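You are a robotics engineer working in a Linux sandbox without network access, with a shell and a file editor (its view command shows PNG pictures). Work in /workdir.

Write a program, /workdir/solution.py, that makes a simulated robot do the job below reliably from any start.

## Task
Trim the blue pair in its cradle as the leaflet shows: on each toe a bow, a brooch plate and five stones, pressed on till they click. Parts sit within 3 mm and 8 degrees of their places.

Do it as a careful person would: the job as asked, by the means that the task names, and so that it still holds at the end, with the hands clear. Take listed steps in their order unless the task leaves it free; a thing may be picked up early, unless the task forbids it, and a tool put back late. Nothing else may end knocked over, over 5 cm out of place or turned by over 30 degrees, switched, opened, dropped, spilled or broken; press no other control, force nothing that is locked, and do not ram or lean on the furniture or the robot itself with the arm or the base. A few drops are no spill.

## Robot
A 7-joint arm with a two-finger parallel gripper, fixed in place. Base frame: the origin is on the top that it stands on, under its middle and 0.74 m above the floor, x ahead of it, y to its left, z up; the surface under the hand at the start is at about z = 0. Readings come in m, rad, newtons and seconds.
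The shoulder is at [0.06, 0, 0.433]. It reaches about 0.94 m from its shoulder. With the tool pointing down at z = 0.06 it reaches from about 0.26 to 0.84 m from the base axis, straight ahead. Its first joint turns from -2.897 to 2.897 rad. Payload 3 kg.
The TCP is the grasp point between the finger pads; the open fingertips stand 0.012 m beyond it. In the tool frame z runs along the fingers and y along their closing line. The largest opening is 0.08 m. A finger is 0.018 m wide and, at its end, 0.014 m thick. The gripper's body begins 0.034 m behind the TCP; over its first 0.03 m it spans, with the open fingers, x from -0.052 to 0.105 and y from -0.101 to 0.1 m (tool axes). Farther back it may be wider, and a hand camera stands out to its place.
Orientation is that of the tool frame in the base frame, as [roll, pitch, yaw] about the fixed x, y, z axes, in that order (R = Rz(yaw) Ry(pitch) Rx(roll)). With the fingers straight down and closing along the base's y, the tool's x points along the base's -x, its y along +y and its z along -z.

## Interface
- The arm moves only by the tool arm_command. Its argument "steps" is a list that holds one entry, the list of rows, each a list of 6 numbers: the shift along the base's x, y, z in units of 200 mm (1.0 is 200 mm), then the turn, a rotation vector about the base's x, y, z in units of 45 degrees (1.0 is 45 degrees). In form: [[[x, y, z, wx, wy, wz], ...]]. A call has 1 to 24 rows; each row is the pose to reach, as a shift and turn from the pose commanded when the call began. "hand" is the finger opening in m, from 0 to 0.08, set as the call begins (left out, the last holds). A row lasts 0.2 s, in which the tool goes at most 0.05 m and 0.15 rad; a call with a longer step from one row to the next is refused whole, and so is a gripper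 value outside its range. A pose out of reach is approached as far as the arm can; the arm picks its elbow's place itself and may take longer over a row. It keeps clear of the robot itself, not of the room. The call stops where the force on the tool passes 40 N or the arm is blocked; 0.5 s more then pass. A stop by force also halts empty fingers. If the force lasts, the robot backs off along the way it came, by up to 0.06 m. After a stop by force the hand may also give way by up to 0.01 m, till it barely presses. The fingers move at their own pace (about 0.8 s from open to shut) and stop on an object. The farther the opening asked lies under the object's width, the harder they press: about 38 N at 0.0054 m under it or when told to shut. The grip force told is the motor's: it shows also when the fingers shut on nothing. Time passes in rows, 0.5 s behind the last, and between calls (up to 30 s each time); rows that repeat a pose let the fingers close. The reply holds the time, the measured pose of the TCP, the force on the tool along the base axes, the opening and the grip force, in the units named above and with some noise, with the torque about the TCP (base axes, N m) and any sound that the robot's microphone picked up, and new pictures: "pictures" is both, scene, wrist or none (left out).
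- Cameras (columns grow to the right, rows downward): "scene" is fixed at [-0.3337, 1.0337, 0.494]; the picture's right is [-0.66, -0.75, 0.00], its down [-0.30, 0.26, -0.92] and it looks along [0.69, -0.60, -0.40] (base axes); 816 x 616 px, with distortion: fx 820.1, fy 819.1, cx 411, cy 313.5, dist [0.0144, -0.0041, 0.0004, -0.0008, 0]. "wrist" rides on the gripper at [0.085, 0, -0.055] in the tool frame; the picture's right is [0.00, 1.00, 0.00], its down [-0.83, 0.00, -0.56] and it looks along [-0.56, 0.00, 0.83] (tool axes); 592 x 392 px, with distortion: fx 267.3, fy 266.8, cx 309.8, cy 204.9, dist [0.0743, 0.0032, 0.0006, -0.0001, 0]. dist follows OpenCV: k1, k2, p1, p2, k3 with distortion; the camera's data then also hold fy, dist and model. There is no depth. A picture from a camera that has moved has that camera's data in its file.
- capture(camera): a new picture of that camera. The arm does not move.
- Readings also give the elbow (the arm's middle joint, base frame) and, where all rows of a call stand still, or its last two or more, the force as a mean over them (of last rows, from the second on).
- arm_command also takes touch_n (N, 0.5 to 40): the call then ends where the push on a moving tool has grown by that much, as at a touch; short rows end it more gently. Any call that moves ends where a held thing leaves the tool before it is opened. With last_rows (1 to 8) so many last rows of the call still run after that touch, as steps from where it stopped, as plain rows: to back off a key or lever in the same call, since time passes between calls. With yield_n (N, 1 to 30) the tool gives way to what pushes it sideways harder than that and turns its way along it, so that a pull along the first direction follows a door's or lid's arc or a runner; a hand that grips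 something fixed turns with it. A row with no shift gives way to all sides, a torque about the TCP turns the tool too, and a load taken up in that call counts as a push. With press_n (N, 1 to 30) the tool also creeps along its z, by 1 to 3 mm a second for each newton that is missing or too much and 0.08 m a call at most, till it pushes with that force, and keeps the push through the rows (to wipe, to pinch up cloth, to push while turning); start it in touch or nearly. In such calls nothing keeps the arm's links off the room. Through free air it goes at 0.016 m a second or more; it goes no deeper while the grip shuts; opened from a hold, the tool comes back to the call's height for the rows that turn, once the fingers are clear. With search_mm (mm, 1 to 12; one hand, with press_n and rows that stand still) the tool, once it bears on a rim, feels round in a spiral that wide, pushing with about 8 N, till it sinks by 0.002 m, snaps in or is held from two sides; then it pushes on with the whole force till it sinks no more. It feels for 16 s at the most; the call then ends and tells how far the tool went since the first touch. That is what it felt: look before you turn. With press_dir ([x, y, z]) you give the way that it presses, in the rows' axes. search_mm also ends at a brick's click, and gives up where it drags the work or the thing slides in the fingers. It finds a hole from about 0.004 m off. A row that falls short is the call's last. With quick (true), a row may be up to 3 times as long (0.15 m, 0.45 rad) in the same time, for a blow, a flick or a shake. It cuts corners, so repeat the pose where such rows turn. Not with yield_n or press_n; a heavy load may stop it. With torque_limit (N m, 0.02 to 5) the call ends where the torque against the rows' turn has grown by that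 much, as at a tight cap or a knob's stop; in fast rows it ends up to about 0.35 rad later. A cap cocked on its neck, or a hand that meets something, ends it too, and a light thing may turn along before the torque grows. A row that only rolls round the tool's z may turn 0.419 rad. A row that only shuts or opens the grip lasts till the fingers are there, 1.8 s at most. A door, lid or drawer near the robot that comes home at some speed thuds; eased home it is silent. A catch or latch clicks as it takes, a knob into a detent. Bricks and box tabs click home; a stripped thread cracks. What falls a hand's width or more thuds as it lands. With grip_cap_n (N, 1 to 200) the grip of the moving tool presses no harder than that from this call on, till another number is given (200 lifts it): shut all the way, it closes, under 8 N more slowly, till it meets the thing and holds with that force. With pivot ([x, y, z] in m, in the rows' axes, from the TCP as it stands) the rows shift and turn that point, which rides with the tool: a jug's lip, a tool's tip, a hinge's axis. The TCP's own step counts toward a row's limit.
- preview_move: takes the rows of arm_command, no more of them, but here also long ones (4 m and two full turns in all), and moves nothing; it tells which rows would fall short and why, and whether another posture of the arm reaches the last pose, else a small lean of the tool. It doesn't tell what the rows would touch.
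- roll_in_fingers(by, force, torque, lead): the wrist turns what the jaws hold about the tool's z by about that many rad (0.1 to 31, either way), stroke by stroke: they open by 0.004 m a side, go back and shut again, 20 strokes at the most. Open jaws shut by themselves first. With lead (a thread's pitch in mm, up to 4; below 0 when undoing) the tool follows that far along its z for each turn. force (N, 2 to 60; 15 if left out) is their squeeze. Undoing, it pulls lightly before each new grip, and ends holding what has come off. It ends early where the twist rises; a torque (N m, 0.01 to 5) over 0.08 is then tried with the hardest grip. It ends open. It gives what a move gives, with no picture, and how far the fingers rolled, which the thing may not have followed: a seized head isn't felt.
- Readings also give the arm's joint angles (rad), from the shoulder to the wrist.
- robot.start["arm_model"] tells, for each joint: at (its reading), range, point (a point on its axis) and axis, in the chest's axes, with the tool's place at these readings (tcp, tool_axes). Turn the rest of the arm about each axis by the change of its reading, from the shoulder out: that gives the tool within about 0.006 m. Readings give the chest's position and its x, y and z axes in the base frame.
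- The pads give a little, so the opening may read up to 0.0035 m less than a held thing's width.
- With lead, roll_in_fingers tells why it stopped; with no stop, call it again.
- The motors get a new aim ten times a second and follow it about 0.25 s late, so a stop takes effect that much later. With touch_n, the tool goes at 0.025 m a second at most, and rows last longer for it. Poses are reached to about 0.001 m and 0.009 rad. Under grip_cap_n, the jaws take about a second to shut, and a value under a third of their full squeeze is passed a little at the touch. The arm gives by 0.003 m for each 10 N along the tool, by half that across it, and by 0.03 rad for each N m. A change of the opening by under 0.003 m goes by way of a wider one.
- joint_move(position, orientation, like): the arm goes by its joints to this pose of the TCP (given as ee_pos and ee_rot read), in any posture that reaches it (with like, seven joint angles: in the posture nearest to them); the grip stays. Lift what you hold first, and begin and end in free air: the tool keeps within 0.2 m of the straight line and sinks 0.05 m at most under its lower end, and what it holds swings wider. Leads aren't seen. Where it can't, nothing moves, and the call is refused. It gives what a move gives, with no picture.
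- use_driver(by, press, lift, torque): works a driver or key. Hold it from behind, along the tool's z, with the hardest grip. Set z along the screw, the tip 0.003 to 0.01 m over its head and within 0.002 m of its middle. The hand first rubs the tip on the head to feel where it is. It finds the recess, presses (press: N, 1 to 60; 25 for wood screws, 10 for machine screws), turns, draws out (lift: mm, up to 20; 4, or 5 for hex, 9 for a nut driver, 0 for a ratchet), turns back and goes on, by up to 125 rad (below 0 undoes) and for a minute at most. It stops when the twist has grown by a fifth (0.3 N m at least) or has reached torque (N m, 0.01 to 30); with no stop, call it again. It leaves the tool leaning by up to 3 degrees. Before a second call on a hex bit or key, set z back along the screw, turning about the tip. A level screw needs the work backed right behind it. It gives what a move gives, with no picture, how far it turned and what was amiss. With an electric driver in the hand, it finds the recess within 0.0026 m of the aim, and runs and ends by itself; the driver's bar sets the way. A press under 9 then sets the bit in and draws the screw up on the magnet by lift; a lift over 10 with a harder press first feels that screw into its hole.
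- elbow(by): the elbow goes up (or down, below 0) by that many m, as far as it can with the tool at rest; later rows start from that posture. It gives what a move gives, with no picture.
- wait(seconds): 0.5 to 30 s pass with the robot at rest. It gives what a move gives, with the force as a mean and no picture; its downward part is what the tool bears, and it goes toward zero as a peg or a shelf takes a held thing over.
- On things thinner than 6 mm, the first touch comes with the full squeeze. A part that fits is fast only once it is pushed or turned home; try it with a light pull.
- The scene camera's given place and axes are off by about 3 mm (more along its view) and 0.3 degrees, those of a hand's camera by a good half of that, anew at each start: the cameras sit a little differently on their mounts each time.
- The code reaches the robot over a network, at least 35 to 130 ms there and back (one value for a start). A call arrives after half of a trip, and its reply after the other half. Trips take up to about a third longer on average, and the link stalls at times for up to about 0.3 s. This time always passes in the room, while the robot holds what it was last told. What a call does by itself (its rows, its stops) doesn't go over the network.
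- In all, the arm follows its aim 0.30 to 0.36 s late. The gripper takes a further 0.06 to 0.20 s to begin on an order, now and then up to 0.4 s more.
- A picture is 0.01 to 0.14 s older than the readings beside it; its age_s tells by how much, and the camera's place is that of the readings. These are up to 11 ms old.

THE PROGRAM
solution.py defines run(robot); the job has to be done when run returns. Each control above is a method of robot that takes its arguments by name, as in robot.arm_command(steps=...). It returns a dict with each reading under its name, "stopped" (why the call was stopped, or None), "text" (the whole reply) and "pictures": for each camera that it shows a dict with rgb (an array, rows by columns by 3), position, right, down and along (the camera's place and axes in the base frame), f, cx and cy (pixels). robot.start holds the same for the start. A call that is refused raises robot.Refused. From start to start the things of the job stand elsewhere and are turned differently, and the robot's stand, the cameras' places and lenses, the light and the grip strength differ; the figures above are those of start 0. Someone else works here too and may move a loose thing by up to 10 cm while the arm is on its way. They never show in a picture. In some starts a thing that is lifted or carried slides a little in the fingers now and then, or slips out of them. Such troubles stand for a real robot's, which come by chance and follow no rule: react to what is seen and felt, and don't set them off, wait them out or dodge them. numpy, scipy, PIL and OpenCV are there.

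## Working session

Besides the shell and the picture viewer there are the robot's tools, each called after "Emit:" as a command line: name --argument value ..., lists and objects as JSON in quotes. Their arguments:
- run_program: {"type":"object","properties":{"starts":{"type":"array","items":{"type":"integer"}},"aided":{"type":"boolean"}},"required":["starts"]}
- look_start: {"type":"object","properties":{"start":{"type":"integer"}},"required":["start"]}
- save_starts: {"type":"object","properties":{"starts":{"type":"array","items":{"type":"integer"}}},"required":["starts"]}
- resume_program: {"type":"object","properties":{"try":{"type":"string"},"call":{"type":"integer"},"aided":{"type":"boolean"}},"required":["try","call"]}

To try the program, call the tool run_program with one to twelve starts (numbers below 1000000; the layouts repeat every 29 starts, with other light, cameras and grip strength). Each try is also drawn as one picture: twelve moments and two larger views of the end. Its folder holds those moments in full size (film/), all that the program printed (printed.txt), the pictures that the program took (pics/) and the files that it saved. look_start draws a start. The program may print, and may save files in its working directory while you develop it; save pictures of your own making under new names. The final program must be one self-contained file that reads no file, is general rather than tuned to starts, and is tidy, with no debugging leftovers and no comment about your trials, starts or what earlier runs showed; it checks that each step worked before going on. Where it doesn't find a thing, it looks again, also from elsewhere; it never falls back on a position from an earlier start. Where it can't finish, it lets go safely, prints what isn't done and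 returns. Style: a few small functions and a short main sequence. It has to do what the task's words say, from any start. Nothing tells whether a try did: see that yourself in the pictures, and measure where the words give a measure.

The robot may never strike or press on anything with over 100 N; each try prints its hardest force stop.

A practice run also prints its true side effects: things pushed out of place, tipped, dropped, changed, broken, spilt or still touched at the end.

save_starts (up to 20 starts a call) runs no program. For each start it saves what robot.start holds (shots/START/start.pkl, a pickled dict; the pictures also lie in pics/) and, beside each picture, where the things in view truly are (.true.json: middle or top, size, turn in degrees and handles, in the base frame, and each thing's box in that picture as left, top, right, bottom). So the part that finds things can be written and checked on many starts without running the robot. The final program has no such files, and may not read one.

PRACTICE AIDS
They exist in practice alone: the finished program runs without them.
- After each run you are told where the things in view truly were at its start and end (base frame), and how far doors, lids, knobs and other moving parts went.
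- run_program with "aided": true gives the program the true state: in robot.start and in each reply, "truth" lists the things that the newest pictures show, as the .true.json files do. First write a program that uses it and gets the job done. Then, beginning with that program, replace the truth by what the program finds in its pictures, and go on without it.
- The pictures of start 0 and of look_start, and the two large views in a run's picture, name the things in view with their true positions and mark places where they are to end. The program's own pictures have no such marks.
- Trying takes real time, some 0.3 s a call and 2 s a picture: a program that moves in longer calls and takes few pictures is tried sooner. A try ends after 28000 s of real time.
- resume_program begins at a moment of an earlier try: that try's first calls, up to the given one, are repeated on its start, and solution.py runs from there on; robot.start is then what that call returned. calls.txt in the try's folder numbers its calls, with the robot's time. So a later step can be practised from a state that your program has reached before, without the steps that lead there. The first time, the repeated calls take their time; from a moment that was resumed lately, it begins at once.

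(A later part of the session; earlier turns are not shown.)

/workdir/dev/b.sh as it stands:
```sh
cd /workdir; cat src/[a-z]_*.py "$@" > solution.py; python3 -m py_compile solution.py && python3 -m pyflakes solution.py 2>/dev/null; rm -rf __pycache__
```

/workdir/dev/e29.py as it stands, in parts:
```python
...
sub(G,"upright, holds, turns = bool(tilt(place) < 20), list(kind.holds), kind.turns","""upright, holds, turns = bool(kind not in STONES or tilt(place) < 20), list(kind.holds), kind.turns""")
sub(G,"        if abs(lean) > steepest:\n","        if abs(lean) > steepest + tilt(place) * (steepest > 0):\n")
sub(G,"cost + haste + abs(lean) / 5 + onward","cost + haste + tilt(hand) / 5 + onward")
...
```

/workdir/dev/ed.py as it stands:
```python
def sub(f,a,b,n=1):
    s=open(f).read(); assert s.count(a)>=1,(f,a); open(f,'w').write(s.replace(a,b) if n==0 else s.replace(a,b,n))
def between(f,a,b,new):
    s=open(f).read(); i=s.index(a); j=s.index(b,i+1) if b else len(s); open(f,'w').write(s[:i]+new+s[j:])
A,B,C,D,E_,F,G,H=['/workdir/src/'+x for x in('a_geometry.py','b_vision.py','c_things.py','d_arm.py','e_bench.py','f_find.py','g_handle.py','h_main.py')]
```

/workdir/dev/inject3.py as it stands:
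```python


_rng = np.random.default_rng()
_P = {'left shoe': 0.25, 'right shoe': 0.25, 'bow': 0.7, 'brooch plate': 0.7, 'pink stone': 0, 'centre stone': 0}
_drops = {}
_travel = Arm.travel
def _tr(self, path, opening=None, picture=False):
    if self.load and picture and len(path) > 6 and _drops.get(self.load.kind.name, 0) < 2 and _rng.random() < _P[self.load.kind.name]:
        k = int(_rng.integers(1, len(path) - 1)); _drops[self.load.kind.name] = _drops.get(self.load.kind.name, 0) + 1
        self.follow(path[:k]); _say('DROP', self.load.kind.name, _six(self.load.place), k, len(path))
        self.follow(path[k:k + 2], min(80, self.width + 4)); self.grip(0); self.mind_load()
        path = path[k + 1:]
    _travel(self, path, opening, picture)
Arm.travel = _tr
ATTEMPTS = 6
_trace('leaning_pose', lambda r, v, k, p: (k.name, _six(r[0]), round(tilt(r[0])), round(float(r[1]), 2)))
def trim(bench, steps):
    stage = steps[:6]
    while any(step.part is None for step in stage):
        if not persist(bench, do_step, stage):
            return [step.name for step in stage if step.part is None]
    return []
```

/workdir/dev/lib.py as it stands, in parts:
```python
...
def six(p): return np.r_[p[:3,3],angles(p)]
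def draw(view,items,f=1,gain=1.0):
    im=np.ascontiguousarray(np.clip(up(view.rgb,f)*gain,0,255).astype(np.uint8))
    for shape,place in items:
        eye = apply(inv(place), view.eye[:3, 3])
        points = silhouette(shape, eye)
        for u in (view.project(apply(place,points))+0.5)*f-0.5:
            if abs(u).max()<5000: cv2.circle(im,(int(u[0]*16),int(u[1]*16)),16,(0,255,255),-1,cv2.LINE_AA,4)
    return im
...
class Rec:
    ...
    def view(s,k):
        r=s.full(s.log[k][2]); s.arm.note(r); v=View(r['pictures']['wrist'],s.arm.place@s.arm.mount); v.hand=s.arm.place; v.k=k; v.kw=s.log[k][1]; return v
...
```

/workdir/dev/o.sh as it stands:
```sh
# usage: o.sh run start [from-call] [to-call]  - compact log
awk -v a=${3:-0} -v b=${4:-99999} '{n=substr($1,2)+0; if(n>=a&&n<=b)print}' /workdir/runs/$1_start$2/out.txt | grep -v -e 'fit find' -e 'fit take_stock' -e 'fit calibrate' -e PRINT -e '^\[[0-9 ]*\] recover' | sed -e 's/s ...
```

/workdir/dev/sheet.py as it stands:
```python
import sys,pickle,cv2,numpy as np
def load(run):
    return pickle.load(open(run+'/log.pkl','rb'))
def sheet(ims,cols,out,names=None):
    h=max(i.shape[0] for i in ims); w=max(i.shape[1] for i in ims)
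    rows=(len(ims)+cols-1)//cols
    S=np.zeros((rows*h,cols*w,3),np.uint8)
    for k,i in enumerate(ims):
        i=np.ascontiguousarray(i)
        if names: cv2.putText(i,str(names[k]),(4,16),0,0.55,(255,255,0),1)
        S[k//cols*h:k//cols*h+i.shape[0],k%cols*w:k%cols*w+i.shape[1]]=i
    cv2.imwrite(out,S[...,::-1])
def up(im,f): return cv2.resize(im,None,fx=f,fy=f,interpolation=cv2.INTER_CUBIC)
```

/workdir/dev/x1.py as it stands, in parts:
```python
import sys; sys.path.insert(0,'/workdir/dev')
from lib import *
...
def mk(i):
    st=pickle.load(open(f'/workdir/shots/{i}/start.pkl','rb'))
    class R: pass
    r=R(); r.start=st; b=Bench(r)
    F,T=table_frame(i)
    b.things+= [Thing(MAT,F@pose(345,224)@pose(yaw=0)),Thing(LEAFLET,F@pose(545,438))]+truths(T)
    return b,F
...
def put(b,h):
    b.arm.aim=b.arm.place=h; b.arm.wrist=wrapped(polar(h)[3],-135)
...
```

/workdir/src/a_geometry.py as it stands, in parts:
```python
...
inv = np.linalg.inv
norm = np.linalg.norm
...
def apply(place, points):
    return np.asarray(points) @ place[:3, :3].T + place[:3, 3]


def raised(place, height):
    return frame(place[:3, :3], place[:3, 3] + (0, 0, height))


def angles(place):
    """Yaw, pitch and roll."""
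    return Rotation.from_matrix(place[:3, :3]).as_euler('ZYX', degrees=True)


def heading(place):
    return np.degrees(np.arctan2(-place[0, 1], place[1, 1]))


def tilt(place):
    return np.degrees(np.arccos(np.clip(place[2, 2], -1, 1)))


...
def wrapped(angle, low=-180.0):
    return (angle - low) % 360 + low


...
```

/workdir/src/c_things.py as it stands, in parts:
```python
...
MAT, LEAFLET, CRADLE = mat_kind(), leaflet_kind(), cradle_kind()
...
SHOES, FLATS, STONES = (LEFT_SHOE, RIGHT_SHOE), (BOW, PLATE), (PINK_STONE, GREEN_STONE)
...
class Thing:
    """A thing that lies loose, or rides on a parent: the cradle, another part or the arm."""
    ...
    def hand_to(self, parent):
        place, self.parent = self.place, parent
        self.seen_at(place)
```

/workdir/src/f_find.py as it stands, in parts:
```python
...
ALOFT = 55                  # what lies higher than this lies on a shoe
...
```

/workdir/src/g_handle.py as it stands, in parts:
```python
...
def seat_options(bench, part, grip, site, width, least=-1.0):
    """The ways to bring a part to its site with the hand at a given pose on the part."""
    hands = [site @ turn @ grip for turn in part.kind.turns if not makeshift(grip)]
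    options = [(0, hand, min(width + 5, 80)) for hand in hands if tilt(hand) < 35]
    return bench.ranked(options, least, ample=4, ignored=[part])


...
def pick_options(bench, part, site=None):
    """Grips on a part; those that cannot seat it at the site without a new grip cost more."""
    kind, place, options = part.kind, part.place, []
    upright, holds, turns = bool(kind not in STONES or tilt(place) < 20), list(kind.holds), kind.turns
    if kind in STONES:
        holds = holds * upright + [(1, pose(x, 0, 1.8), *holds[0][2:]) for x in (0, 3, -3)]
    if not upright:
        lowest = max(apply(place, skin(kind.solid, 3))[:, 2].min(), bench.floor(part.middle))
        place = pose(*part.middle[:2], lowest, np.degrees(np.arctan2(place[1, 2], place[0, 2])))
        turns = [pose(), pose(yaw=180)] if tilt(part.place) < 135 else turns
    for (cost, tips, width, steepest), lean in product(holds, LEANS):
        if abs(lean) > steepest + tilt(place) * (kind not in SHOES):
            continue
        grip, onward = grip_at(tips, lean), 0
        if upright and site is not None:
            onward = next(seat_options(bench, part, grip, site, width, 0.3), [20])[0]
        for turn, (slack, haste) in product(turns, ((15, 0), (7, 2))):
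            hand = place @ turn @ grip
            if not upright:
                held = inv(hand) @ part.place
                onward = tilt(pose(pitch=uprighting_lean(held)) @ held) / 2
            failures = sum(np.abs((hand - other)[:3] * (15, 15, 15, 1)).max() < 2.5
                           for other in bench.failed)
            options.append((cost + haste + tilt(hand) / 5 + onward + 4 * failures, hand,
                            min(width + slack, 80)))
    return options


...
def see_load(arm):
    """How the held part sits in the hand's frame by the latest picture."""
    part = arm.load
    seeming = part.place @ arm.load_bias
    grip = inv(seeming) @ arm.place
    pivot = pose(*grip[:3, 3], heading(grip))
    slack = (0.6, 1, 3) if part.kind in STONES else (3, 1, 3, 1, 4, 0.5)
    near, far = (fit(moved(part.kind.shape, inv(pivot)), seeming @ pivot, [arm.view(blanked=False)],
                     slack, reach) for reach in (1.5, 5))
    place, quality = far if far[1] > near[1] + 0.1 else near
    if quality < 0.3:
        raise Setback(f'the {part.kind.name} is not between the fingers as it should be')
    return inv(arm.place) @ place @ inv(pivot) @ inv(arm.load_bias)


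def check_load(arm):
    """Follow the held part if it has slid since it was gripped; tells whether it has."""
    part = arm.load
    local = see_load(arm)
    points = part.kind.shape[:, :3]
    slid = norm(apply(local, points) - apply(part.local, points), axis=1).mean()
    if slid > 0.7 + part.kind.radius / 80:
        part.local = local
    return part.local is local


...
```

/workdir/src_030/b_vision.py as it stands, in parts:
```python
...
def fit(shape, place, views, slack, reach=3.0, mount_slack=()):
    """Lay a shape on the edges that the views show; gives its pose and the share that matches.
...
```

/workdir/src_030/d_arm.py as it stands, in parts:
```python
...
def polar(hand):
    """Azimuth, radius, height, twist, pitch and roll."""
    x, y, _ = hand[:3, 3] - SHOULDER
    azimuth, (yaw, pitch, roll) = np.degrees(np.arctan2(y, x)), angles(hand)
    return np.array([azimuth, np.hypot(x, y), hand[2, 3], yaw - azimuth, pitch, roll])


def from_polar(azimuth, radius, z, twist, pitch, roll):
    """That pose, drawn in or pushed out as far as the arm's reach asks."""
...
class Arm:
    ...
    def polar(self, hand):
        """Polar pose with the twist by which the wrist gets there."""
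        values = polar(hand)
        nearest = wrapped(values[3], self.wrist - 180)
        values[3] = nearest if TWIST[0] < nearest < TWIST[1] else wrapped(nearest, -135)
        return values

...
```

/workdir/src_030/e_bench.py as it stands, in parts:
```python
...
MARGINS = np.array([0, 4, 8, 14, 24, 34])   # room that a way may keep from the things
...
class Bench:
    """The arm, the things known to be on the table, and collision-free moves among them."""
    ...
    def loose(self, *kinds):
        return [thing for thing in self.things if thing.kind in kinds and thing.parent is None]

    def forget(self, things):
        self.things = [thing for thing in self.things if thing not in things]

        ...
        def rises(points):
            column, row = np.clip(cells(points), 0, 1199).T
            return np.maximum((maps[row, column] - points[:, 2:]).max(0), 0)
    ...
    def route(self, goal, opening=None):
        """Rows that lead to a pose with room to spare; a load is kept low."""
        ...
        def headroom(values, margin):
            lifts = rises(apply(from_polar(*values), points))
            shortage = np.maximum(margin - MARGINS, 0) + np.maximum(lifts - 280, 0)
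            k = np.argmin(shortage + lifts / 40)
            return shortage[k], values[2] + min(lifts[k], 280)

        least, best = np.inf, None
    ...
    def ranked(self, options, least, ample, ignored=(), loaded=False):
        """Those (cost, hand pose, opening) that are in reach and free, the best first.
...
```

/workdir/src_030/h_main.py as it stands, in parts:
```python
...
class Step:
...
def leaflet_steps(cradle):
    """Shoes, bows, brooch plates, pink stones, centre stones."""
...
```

```bash
cd /workdir; python3 - <<'E'
import sys; sys.path.insert(0,'/workdir/dev')
from ed import *
sub(G,"if abs(lean) > steepest + tilt(place) * (kind not in SHOES):","if abs(lean) > steepest:")
sub(E_,"""            lifts = rises(apply(from_polar(*values), points))
            shortage = np.maximum(margin - MARGINS, 0) + np.maximum(lifts - 280, 0)
            k = np.argmin(shortage + lifts / 40)
            return shortage[k], values[2] + min(lifts[k], 280)
""","""            hand = from_polar(*values)
            lifts = rises(apply(hand, points))
            shortage = np.maximum(margin - MARGINS, 0) + np.maximum(lifts - 280, 0)
            over_shoe = bool(arm.load) and rises(hand[None, :3, 3] * (1, 1, 0))[0] > ALOFT
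            k = np.argmin(shortage + lifts / 40)
            return shortage[k] + WW * over_shoe, values[2] + min(lifts[k], 280)
""")
E
cat > /tmp/p5.py <<'E'
import sys; sys.path.insert(0,'/workdir/dev')
from x1 import *
g=Bench.route.__globals__; tot={w:np.zeros(4) for w in (0,4,10)}
for i in range(int(sys.argv[1]),29,2):
    b,F=mk(i); cr=b.loose(CRADLE)[0]; cst=Step('c',CRADLE); cst.part=cr; b.forget(b.loose(*SHOES)); S=leaflet_steps(cst); g['WW']=0
    for s in S[:2]: s.part=Thing(s.kind,s.slot,cr); b.things.append(s.part)
    for s in S[2:]:
        site=s.site
        if b.loose(s.kind):
            part=b.loose(s.kind)[0]; o=next(b.ranked(pick_options(b,part,site),0.3,5,ignored=[part]),None)
            if o:
                put(b,o[1]); b.arm.width=o[2]-15; part.hand_to(b.arm); b.arm.load=part; put(b,raised(o[1],25))
                o=next(seat_options(b,part,inv(part.local),site,b.arm.width),None)
                for w in tot if o else ():
                    g['WW']=w; p=b.route(raised(o[1],s.kind.travel+6)); q=apply(inv(cr.place),np.array([h[:3,3] for h in p]))
                    tot[w]+=len(p),((q[:,0]>-40)&(q[:,0]<125)&(abs(abs(q[:,1])-56)<33)).sum(),q[:,2].sum(),sum(polar(h)[1]<260 for h in p)
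            b.forget([part]); b.arm.load=None
        s.part=Thing(s.kind,s.slot,s.host.part); b.things.append(s.part)
for w,t in tot.items(): print(w,t,t[2]/t[0])
E
(timeout 560 python3 /tmp/p5.py 0 & timeout 560 python3 /tmp/p5.py 1; wait)
```

```text
(no output)
```

```bash
cd /workdir; sed -i 's/range(int(sys.argv\[1\]),29,2)/range(int(sys.argv[1]),29,6)/; s/(0,4,10)/(0,6)/' /tmp/p5.py; export OMP_NUM_THREADS=1 OPENBLAS_NUM_THREADS=1; time (timeout 560 python3 /tmp/p5.py 0 & timeout 560 python3 /tmp/p5.py 3; wait)
```

```text
0 [ 1023.     43.  91905.5     3. ] 89.83923873155139
6 [ 1073.     30.  92698.6     3. ] 86.39199898998923
0 [ 1043.     25.  93731.6     0. ] 89.86730832981752
6 [ 1105.      7.  95003.2     0. ] 85.9757489373689
real	4m13.464s
user	7m51.147s
sys	0m10.750s
```

```bash
cd /workdir; sed -i 's/shortage\[k\] + WW \* over_shoe/shortage[k] + 6 * over_shoe/' src/e_bench.py; grep -h -E "DROP (left|right)" runs/030_*/out.txt | wc -l;  W=150 sh dev/o.sh 030 59 106 239 | grep -v -e take_stock -e joint_move -e "fit fit_shoe"
```

```text
8
[106 295] pick ([85.9,-3.3,32.2,0.8,0.0,-0.0],'w',49.5,'polar',[19.0,386.0,71.0,161.0,2.0,-12.0],'grip',21.7) 
[108 300]    fit <genexpr> [-0.4,-0.3,-2.6,0.2,2.8,0.5] q0.67
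[108 300]    fit <genexpr> [-0.6,0.5,-0.6,1.0,2.4,1.8] q0.71
[109 302]     . touch [] z 69.7 F [1.0,-0.7,-1.9] w 0.0493
[112 307]     . touch [] z 69.1 F [-0.9,-0.6,-1.7] w 0.0493
[115 312]     . touch [] z 68.4 F [0.6,-0.3,-1.9] w 0.0493
[118 318]     . touch [] z 62.9 F [-0.8,0.5,-2.1] w 0.0493
[121 323]     . touch [] z 69.4 F [0.0,-0.7,-2.0] w 0.0493
[124 328]     . touch [] z 69.9 F [0.5,0.6,-2.3] w 0.0493
[127 334]     . touch [] z 64.0 F [-0.6,-1.3,-1.8] w 0.0493
[130 339]     . touch [] z 67.9 F [0.0,-0.2,-1.9] w 0.0493
[130 339] SETBACK in seat the left shoe did not go into the cradle
[135 356]     . touch [] z 45.1 F [0.4,-0.6,-1.8] w 0.0493
[137 360] set_down [486.4,16.6,84.7,90.0,0.0,-0.4] (9s)
[145 401]    fit <genexpr> [0.3,0.1,0.0,-0.2,0.0,0.0] q0.84
[149 408]    fit examine_shoe [0.2,-0.0,0.0,-0.0,0.0,0.0] q0.87
[149 408] locate ('left shoe',[481.5,-70.1,9.0,88.6,0.0,0.0]) (2s)
[151 411]    fit take_hold [0.0,-0.0,1.1,0.0,0.0,0.0] q0.77
[155 419]    fit <genexpr> [-0.3,-0.3,0.1,0.1,1.1,-0.1] q0.85
[155 419]    fit <genexpr> [-0.3,-0.2,-0.2,0.2,1.3,-0.1] q0.87
[156 420] pick ([85.0,-3.3,32.6,0.8,0.2,-0.0],'w',50.3,'polar',[2.0,429.0,68.0,87.0,0.0,-0.0],'grip',21.1) 
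[158 426]    fit <genexpr> [-0.7,0.2,-2.2,-0.1,0.1,0.3] q0.49
[158 426]    fit <genexpr> [-1.6,0.7,-1.4,0.8,1.6,1.9] q0.56
[160 430]     . touch [] z 66.8 F [-0.4,0.4,-1.3] w 0.0496
[163 435]     . touch [] z 69.5 F [-0.6,0.0,-2.5] w 0.0496
[166 440]     . touch [] z 68.0 F [0.9,-0.5,-1.9] w 0.0496
[169 445]     . touch [] z 68.4 F [-0.2,-0.1,-2.4] w 0.0496
[172 450]     . touch [] z 68.9 F [-0.2,0.1,-1.5] w 0.0496
[175 456]     . touch [] z 69.8 F [-0.1,0.6,-1.1] w 0.0496
[178 461]     . touch [] z 63.4 F [0.1,-0.2,-2.2] w 0.0496
[181 466]     . touch [] z 68.1 F [-0.5,-0.3,-1.9] w 0.0496
[181 466] SETBACK in seat the left shoe did not go into the cradle
[186 485]     . touch [] z 44.0 F [-1.3,-0.5,-1.8] w 0.0496
[188 489] set_down [486.5,15.5,83.5,90.0,-0.2,0.1] (10s)
[210 555]    fit <genexpr> [0.5,-0.1,0.0,-0.2,0.0,0.0] q0.81
[214 561]    fit examine_shoe [0.1,-0.1,0.0,-0.0,0.0,0.0] q0.88
[214 561] locate ('left shoe',[480.9,-71.3,9.0,89.3,0.0,0.0]) 
[216 564]    fit take_hold [0.1,0.0,1.1,0.0,0.0,0.0] q0.80
[219 570]    fit <genexpr> [-0.1,-0.2,-0.0,0.1,1.0,-0.1] q0.83
[219 570]    fit <genexpr> [-0.1,-0.2,-0.1,0.1,1.1,-0.1] q0.87
[220 572] pick ([85.7,-3.3,31.5,0.8,0.0,-0.0],'w',50.0,'polar',[2.0,427.0,67.0,88.0,-0.0,-0.0],'grip',21.9) 
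[222 577]    fit <genexpr> [0.0,0.0,-0.2,-0.1,0.2,-0.0] q0.89
[222 577]    fit <genexpr> [-0.0,0.1,-0.2,0.0,0.3,0.0] q0.91
[224 581]     . touch [] z 66.9 F [0.5,0.0,-1.3] w 0.05
[227 587]     . touch [] z 66.4 F [-0.4,0.1,-1.3] w 0.05
[230 592]     . touch [] z 62.2 F [-0.4,-1.6,-1.3] w 0.0499
[233 598]     . touch [] z 60.6 F [-0.1,0.1,-2.3] w 0.0499
[234 600] seat ([403.0,330.5,27.0,176.9,0.0,0.0],'hand',[316.8,339.0,60.7,177.5,0.1,-0.1],'twist',69) 
[239 607]    fit <genexpr> [0.7,-0.0,0.0,-0.3,0.0,0.0] q0.49
[239 607]    fit verify_shoe [0.1,0.2,0.0,-0.3,0.0,0.0] q0.83
[239 607] verify_shoe [-57.4,-55.6,18.0,-0.3,0.0,0.0] 
[239 607] do_step DONE 2 right shoe (127s)
```

```bash
cd /workdir; cat > /tmp/p1.py <<'E'
import sys; sys.path.insert(0,'/workdir/dev')
from lib import *
r=Rec('030_start59'); ims=[]
for k in (105,108,155,158,219,222):
    v=r.view(k); T=[t for t in r.log[k][2].get('truth',[]) if 'left' in t['name']]
    f=r.log[k][1].get('fits',[]); 
    if f: v.eye=f[-1][5]
    for t in T: print(k,apply(inv(v.hand),1000*np.array(t['centre'])),round(wrapped(t['yaw']-90-heading(v.hand)),1),t.get('tilt'),six(v.hand))
    if f:
        x=f[-1]; sh=x[1].astype(float); P,q=fit(sh,x[3],[v],(5,5,5,4,5,5),5); P,q=fit(sh,P,[v],(5,5,5,4,5,5),2); print('   wide',six(inv(x[2])@P),round(q,2))
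        ims.append(draw(v,[(sh,x[2])],1))
sheet(ims,3,'v/a.png')
E
python3 /tmp/p1.py
```

```text
105 [-29.6   3.9  21.1] -1.3 11 [426.2 122.3  46.  179.8   2.3 -12.1]
   wide [-0.5 -0.3 -0.5 -0.6  1.2  0.6] 0.89
108 [-29.6   2.1  21.8] -1.0 4 [317.6 338.2  83.1 178.    0.3  -0.1]
   wide [-0.7  0.2 -0.8  0.8  2.5  2.5] 0.89
155 [-28.9   4.   21.3] -0.5 0 [487.3  14.8  41.6  89.5   0.2  -0.2]
   wide [-0.4 -0.2 -0.2  0.2  1.3 -0.2] 0.89
158 [-30.2   2.2  20.9] -0.5 4 [318.9 337.6  85.1 177.5   0.   -0.1]
   wide [-1.4  0.1 -0.8  0.1  0.8  3.5] 0.93
219 [-29.3   3.6  22.5] -1.1 0 [486.6  14.3  40.5  90.1   0.   -0.1]
   wide [-0.2 -0.2 -0.2  0.1  1.1 -0.1] 0.87
222 [-29.4   4.2  22.9] -0.4 0 [317.8 341.6  83.1 177.4   0.   -0.2]
   wide [ 0.   0.  -0.2 -0.1  0.1 -0. ] 0.89
```

View /workdir/v/a.png

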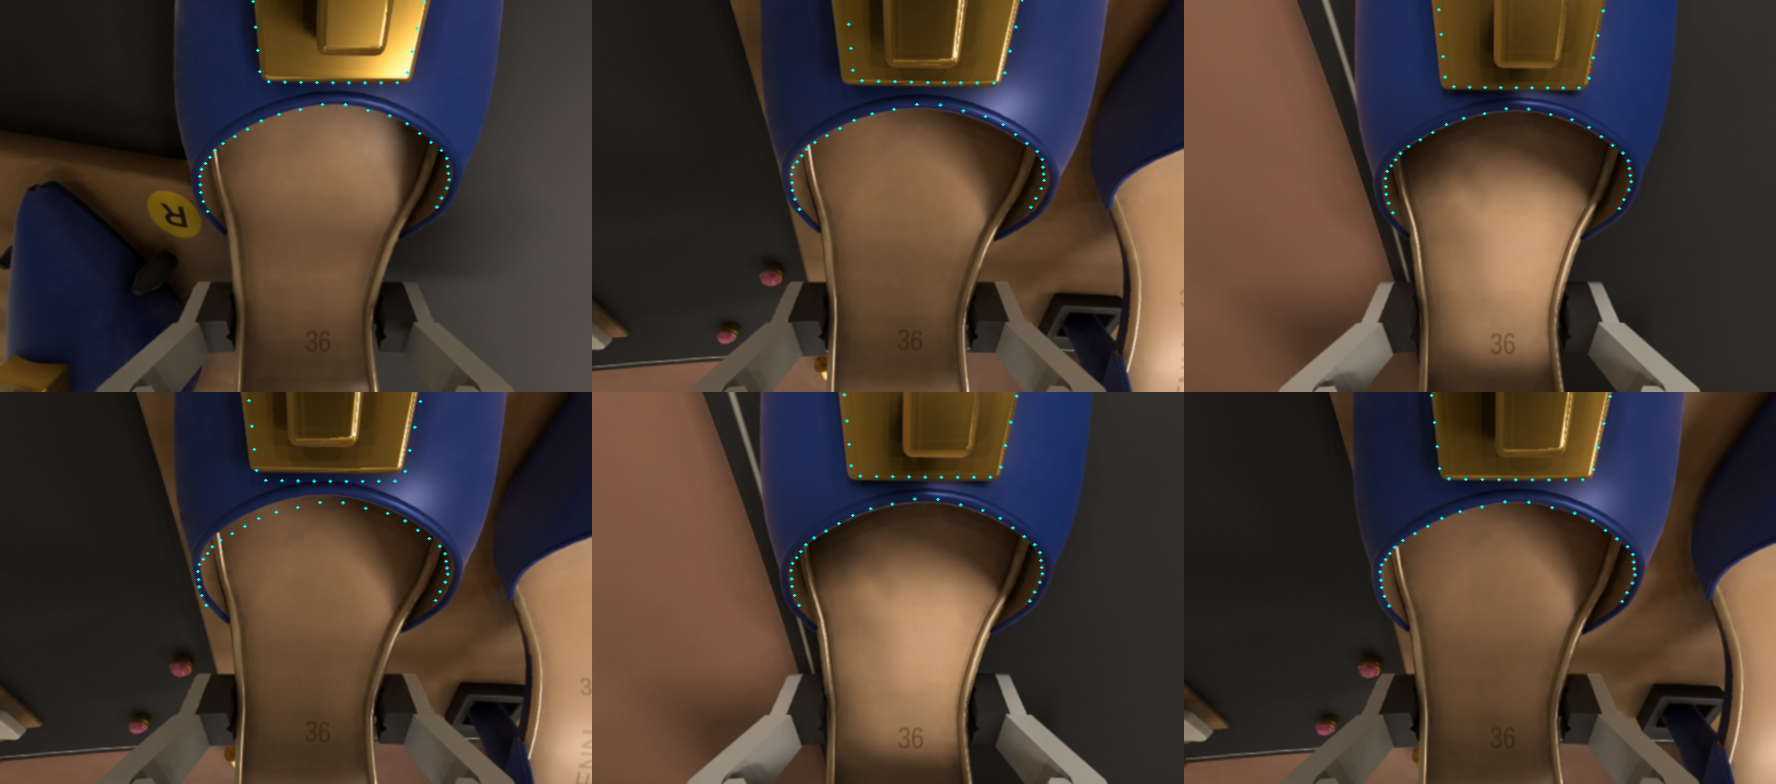

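```bash
cd /workdir; cat > /tmp/p6.py <<'E'
import sys,re; sys.path.insert(0,'/workdir/dev')
from lib import *
for d in sorted(glob.glob('/workdir/runs/029_start*')+glob.glob('/workdir/runs/030_start*')+glob.glob('/workdir/runs/02[67]_start*')):
    try: r=Rec(d.split('/')[-1])
    except Exception: continue
    base=None
    for k,(n,kw,rep) in enumerate(r.log):
        f=[x for x in kw.get('fits',[]) if len(x[1])>70 and x[0] in('<genexpr>','see_load') and 'wrist' in rep['pictures'] and 45<1000*rep['grip_width']<53 and np.ptp(x[1][:,0])>120]
        if not f: continue
        x=f[0]; v=r.view(k); v.eye=x[5]; sh=x[1].astype(float)
        near,far=(fit(sh,x[2],[v],(3,1,3,1,4,3),reach) for reach in (1.5,5)); P,q=far if far[1]>near[1]+0.1 else near
        if kw.get('hand')==0: base=inv(x[2])@P; old=x[3]; bias=inv(x[2])@x[3]; Pb=inv(v.hand)@P; continue
        T=[t for t in rep.get('truth',[]) if 'shoe' in t['name'] and norm(1000*np.array(t['centre'])-v.hand[:3,3])<50]
        nt=0
        for kk in range(k+1,min(k+30,len(r.log))):
            if r.log[kk][1].get('hand'): break
            nt+=r.log[kk][1].get('touch_n')==2
        ch=six(inv(Pb)@inv(v.hand)@P)
        print(d[-11:],k,'chg',ch,round(q,2),'base',six(base)[3:],'tilt',T and T[0].get('tilt'),'touches',nt)
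E
python3 /tmp/p6.py 2>&1 | cut -c1-150
```

```text
/026_start0 43 chg [ 0.2 -0.8  0.8  0.2 -0.1 -0. ] 0.87 base [-0.1  0.9  0.4] tilt 0 touches 1
/026_start0 70 chg [ 0.4 -1.3  0.2 -0.6  0.4 -0.2] 0.87 base [ 0.5  0.8 -0.4] tilt 0 touches 1
026_start10 66 chg [ 0.2 -0.6  0.2 -0.1  0.  -0.1] 0.94 base [0.1 0.9 0.2] tilt 0 touches 1
026_start10 86 chg [-0.2 -0.2 -0.1  0.1  0.1 -0. ] 0.94 base [ 0.   1.  -0.6] tilt 0 touches 1
026_start12 70 chg [ 0.  -1.   0.3  0.1  0.2  0. ] 0.86 base [ 0.   1.  -0.2] tilt 1 touches 1
026_start12 94 chg [ 0.5 -0.4  0.7  0.5 -0.  -0.1] 0.84 base [-0.5  1.2 -0.6] tilt 0 touches 1
026_start14 64 chg [-0.4 -0.8  0.7 -0.5  0.1  0. ] 0.87 base [0.5 0.8 0.7] tilt 0 touches 1
026_start14 91 chg [ 0.1 -0.6  0.6 -0.1  0.3  0. ] 0.87 base [ 0.1  0.8 -0.4] tilt 0 touches 1
026_start18 41 chg [-0.2 -0.8 -1.5 -0.8  0.8 -3.4] 0.87 base [0.3 1.1 0.2] tilt 4 touches 4
026_start18 74 chg [-0.3  0.2 -0.  -0.   0.   0.1] 0.82 base [ 0.   1.1 -0.6] tilt 0 touches 1
/026_start2 43 chg [ 0.  -0.1  1.1 -0.  -0.5 -0. ] 0.87 base [0.2 1.4 0.2] tilt 0 touches 1
/026_start2 68 chg [-0.   0.3  0.3  0.3  0.   0.1] 0.91 base [-0.   1.1 -0.7] tilt 0 touches 2
026_start20 37 chg [-0.3 -0.4 -0.1 -0.2  0.1  0. ] 0.89 base [0.2 1.2 0.3] tilt 0 touches 1
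026_start20 82 chg [-0.1 -0.   0.2  0.3  0.   0. ] 0.85 base [-0.3  1.2 -0.5] tilt 0 touches 1
026_start23 68 chg [-0.2 -0.1 -5.6  1.5 -0.4  0.1] 0.77 base [-1.6 -4.1 -0.3] tilt 6 touches 1
026_start23 92 chg [ 0.4  0.4  0.4  0.4 -0.1  0.2] 0.88 base [-0.3  1.4 -0.6] tilt 0 touches 1
026_start32 150 chg [ 0.6 -0.   0.7 -0.4  0.  -0.1] 0.93 base [0.4 0.9 0.4] tilt 0 touches 1
026_start32 174 chg [ 0.9 -0.   0.7  0.1  0.2 -0. ] 0.87 base [-0.3  0.5 -0.5] tilt 0 touches 2
026_start34 55 chg [ 0.3 -0.8  0.2  0.3  0.1  0.1] 0.87 base [-0.2  1.1  0.3] tilt 0 touches 1
026_start34 80 chg [ 0.5 -0.4  0.9  0.5 -0.5 -0.1] 0.79 base [-0.4  1.8 -0.2] tilt 0 touches 3
029_start58 41 chg [-0.1 -0.5  1.2 -0.3 -0.  -0. ] 0.89 base [0.3 0.8 0.6] tilt 0 touches 1
029_start58 65 chg [ 0.1 -0.7  0.6 -0.3 -0.2 -0.1] 0.87 base [ 0.2  1.4 -0.4] tilt 0 touches 1
029_start60 40 chg [ 0.3  0.1  1.2  0.2 -0.3 -0. ] 0.89 base [-0.1  1.   0.5] tilt 0 touches 1
029_start60 63 chg [ 0.1  0.6  0.7  0.6 -0.2 -0.1] 0.87 base [-0.4  1.  -0.4] tilt 0 touches 1
029_start62 41 chg [ 0.   0.4  0.4  0.1 -0.1 -0.1] 0.89 base [0.1 1.3 0.4] tilt 0 touches 1
029_start62 63 chg [ 0.3  0.8  0.1 -0.5 -0.1  0.5] 0.91 base [ 0.1  1.2 -0.1] tilt 1 touches 3
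029_start64 43 chg [ 0.1 -0.6  0.3  0.2  0.  -0.1] 0.91 base [-0.1  1.1  0.3] tilt 0 touches 1
029_start64 67 chg [-0.4 -0.3  0.2  0.1 -0.   0. ] 0.82 base [-0.1  1.2 -0.5] tilt 0 touches 1
029_start68 39 chg [-0.2 -0.3  0.5 -0.1 -0.   0. ] 0.87 base [0.1 1.3 0.3] tilt 0 touches 1
029_start68 59 chg [-0.1  0.3  0.5  0.1 -0.1  0. ] 0.78 base [-0.   1.4 -0.9] tilt 0 touches 1
029_start70 44 chg [ 0.1 -0.2 -0.4  0.   0.3 -0.3] 0.91 base [0.4 0.6 0.6] tilt 0 touches 2
029_start70 69 chg [ 0.2  0.4  0.3  0.3  0.1 -0. ] 0.93 base [-0.2  1.2 -0.5] tilt 0 touches 1
029_start76 44 chg [-0.1 -0.7 -0.2 -0.   0.3 -0.1] 0.91 base [0.1 0.7 0.1] tilt 0 touches 1
029_start76 69 chg [ 0.2 -0.3  0.   0.2  0.1  0. ] 0.89 base [-0.1  1.1 -0.9] tilt 0 touches 1
029_start77 50 chg [-0.2 -0.1  0.2  0.3  0.2  0.1] 0.84 base [-0.2  1.  -0.7] tilt 0 touches 1
029_start77 72 chg [ 0.2 -0.7  0.3 -0.1  0.1 -0.1] 0.87 base [0.2 1.  0.3] tilt 0 touches 1
029_start78 37 chg [ 0.  -0.5  0.3 -0.2 -0.  -0. ] 0.89 base [0.3 1.  0. ] tilt 0 touches 1
029_start78 61 chg [-0.3 -0.2  0.3  0.4  0.2  0.1] 0.91 base [-0.3  1.  -0.7] tilt 0 touches 1
029_start82 62 chg [-0.  -0.9 -0.2 -0.3  0.2 -0.1] 0.89 base [0.4 0.8 0.4] tilt 0 touches 1
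029_start82 84 chg [ 0.3 -0.2  0.1  0.4  0.1 -0. ] 0.89 base [-0.3  1.1 -0.7] tilt 0 touches 1
030_start59 55 chg [-0.1 -0.1  0.3 -0.3  0.2 -0. ] 0.87 base [0.2 0.4 0.1] tilt 0 touches 1
030_start59 108 chg [0.1 0.3 0.  1.  1.8 2.3] 0.89 base [-0.5  1.2  0.5] tilt 4 touches 9
030_start59 158 chg [-1.1  0.4 -0.9 -0.1  0.8  3.5] 0.91 base [ 0.2  1.1 -0.2] tilt 4 touches 9
030_start59 222 chg [ 0.1  0.2 -0.1 -0.2  0.2 -0. ] 0.89 base [ 0.1  1.1 -0.1] tilt 0 touches 4
030_start61 122 chg [ 0.2  0.3  0.3 -0.1  0.1 -0. ] 0.91 base [ 0.1  0.2 -0.3] tilt 1 touches 1
030_start61 181 chg [0.8 0.2 0.5 0.2 0.1 0.1] 0.89 base [-0.3  0.6 -0.6] tilt 0 touches 1
030_start63 58 chg [-0.1 -0.5  0.3  0.  -0.   0. ] 0.91 base [-0.   1.3  0.2] tilt 0 touches 1
030_start63 110 chg [-0.4 -0.3  0.   0.2  0.1  0.1] 0.84 base [-0.2  1.3 -0.4] tilt 0 touches 1
030_start65 56 chg [-0.  -0.5  0.4 -0.  -0.1 -0.1] 0.88 base [0.1 1.3 0.2] tilt 0 touches 1
030_start65 79 chg [-0.2  0.2  0.4  0.2 -0.   0.1] 0.77 base [-0.1  1.2 -0.5] tilt 0 touches 1
030_start67 54 chg [ 0.4 -0.4  0.2  0.6  0.3  0. ] 0.89 base [-0.4  1.1 -0.7] tilt 0 touches 2
030_start69 42 chg [ 0.  -0.5  0.9  0.1 -0.1 -0.1] 0.91 base [0.1 1.2 0.5] tilt 0 touches 1
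030_start69 94 chg [-0.4 -0.6  0.8 -0.1  0.1 -0. ] 0.84 base [-0.   0.9  0.1] tilt 1 touches 1
030_start71 58 chg [-0.1 -0.9  0.5 -0.1 -0.2 -0.1] 0.87 base [ 0.2  1.2 -0. ] tilt 0 touches 1
030_start71 81 chg [ 0.5 -0.6 -0.   0.4  0.2  0.1] 0.87 base [-0.4  1.1 -0.7] tilt 0 touches 1
030_start73 135 chg [-0.1 -0.7  0.3 -0.2  0.  -0. ] 0.89 base [0.2 1.  0.3] tilt 0 touches 1
030_start73 157 chg [-0.1  0.1 -0.2  0.4  0.2  0. ] 0.89 base [-0.3  0.9 -0.7] tilt 0 touches 1
030_start79 61 chg [ 0.2 -0.5  0.2 -0.2  0.  -0. ] 0.91 base [0.3 1.4 0.2] tilt 0 touches 2
030_start79 90 chg [ 0.2 -0.1 -0.2  0.1  0.   0.1] 0.91 base [-0.   1.2 -0.8] tilt 0 touches 1
030_start84 43 chg [-0.1 -0.7 -0.1 -0.1  0.  -0.2] 0.89 base [0.2 0.9 0.3] tilt 0 touches 2
030_start84 68 chg [ 0.  -0.2  0.4  0.4 -0.3  0.6] 0.85 base [-0.7  1.5 -0.7] tilt 1 touches 3
030_start86 60 chg [-0.2 -0.2  0.4  0.3 -0.1  0.1] 0.82 base [-0.1  1.1 -0.7] tilt 1 touches 1
030_start86 112 chg [-0.1  0.2  0.3 -0.   0.  -0. ] 0.89 base [ 0.1  1.2 -0.3] tilt 0 touches 1
```

```bash
cd /workdir; python3 - <<'E'
import sys; sys.path.insert(0,'/workdir/dev')
from ed import *
sub(G,"""    slack = (0.6, 1, 3) if part.kind in STONES else (3, 1, 3, 1, 4, 0.5)
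""","""    roll = 3 if part.kind in SHOES else 0.5
    slack = (0.6, 1, 3) if part.kind in STONES else (3, 1, 3, 1, 4, roll)
""")
sub(G,"""    if slid > 0.7 + part.kind.radius / 80:
""","""    if slid > 0.7 + part.kind.radius / 80 or abs(angles(inv(part.local) @ local)[2]) > 1.5:
""")
E
python3 dev/z7.py | tail -4 && sh dev/b.sh dev/log.py dev/inject3.py
```

```text
[664.7 325.3  58.   75.    0.    0. ]
the centre stone did not go home
[ 484.4  194.5    9.  -165.     0.     0. ]
[400. 200.  60.  -0.   0.   0.]
```

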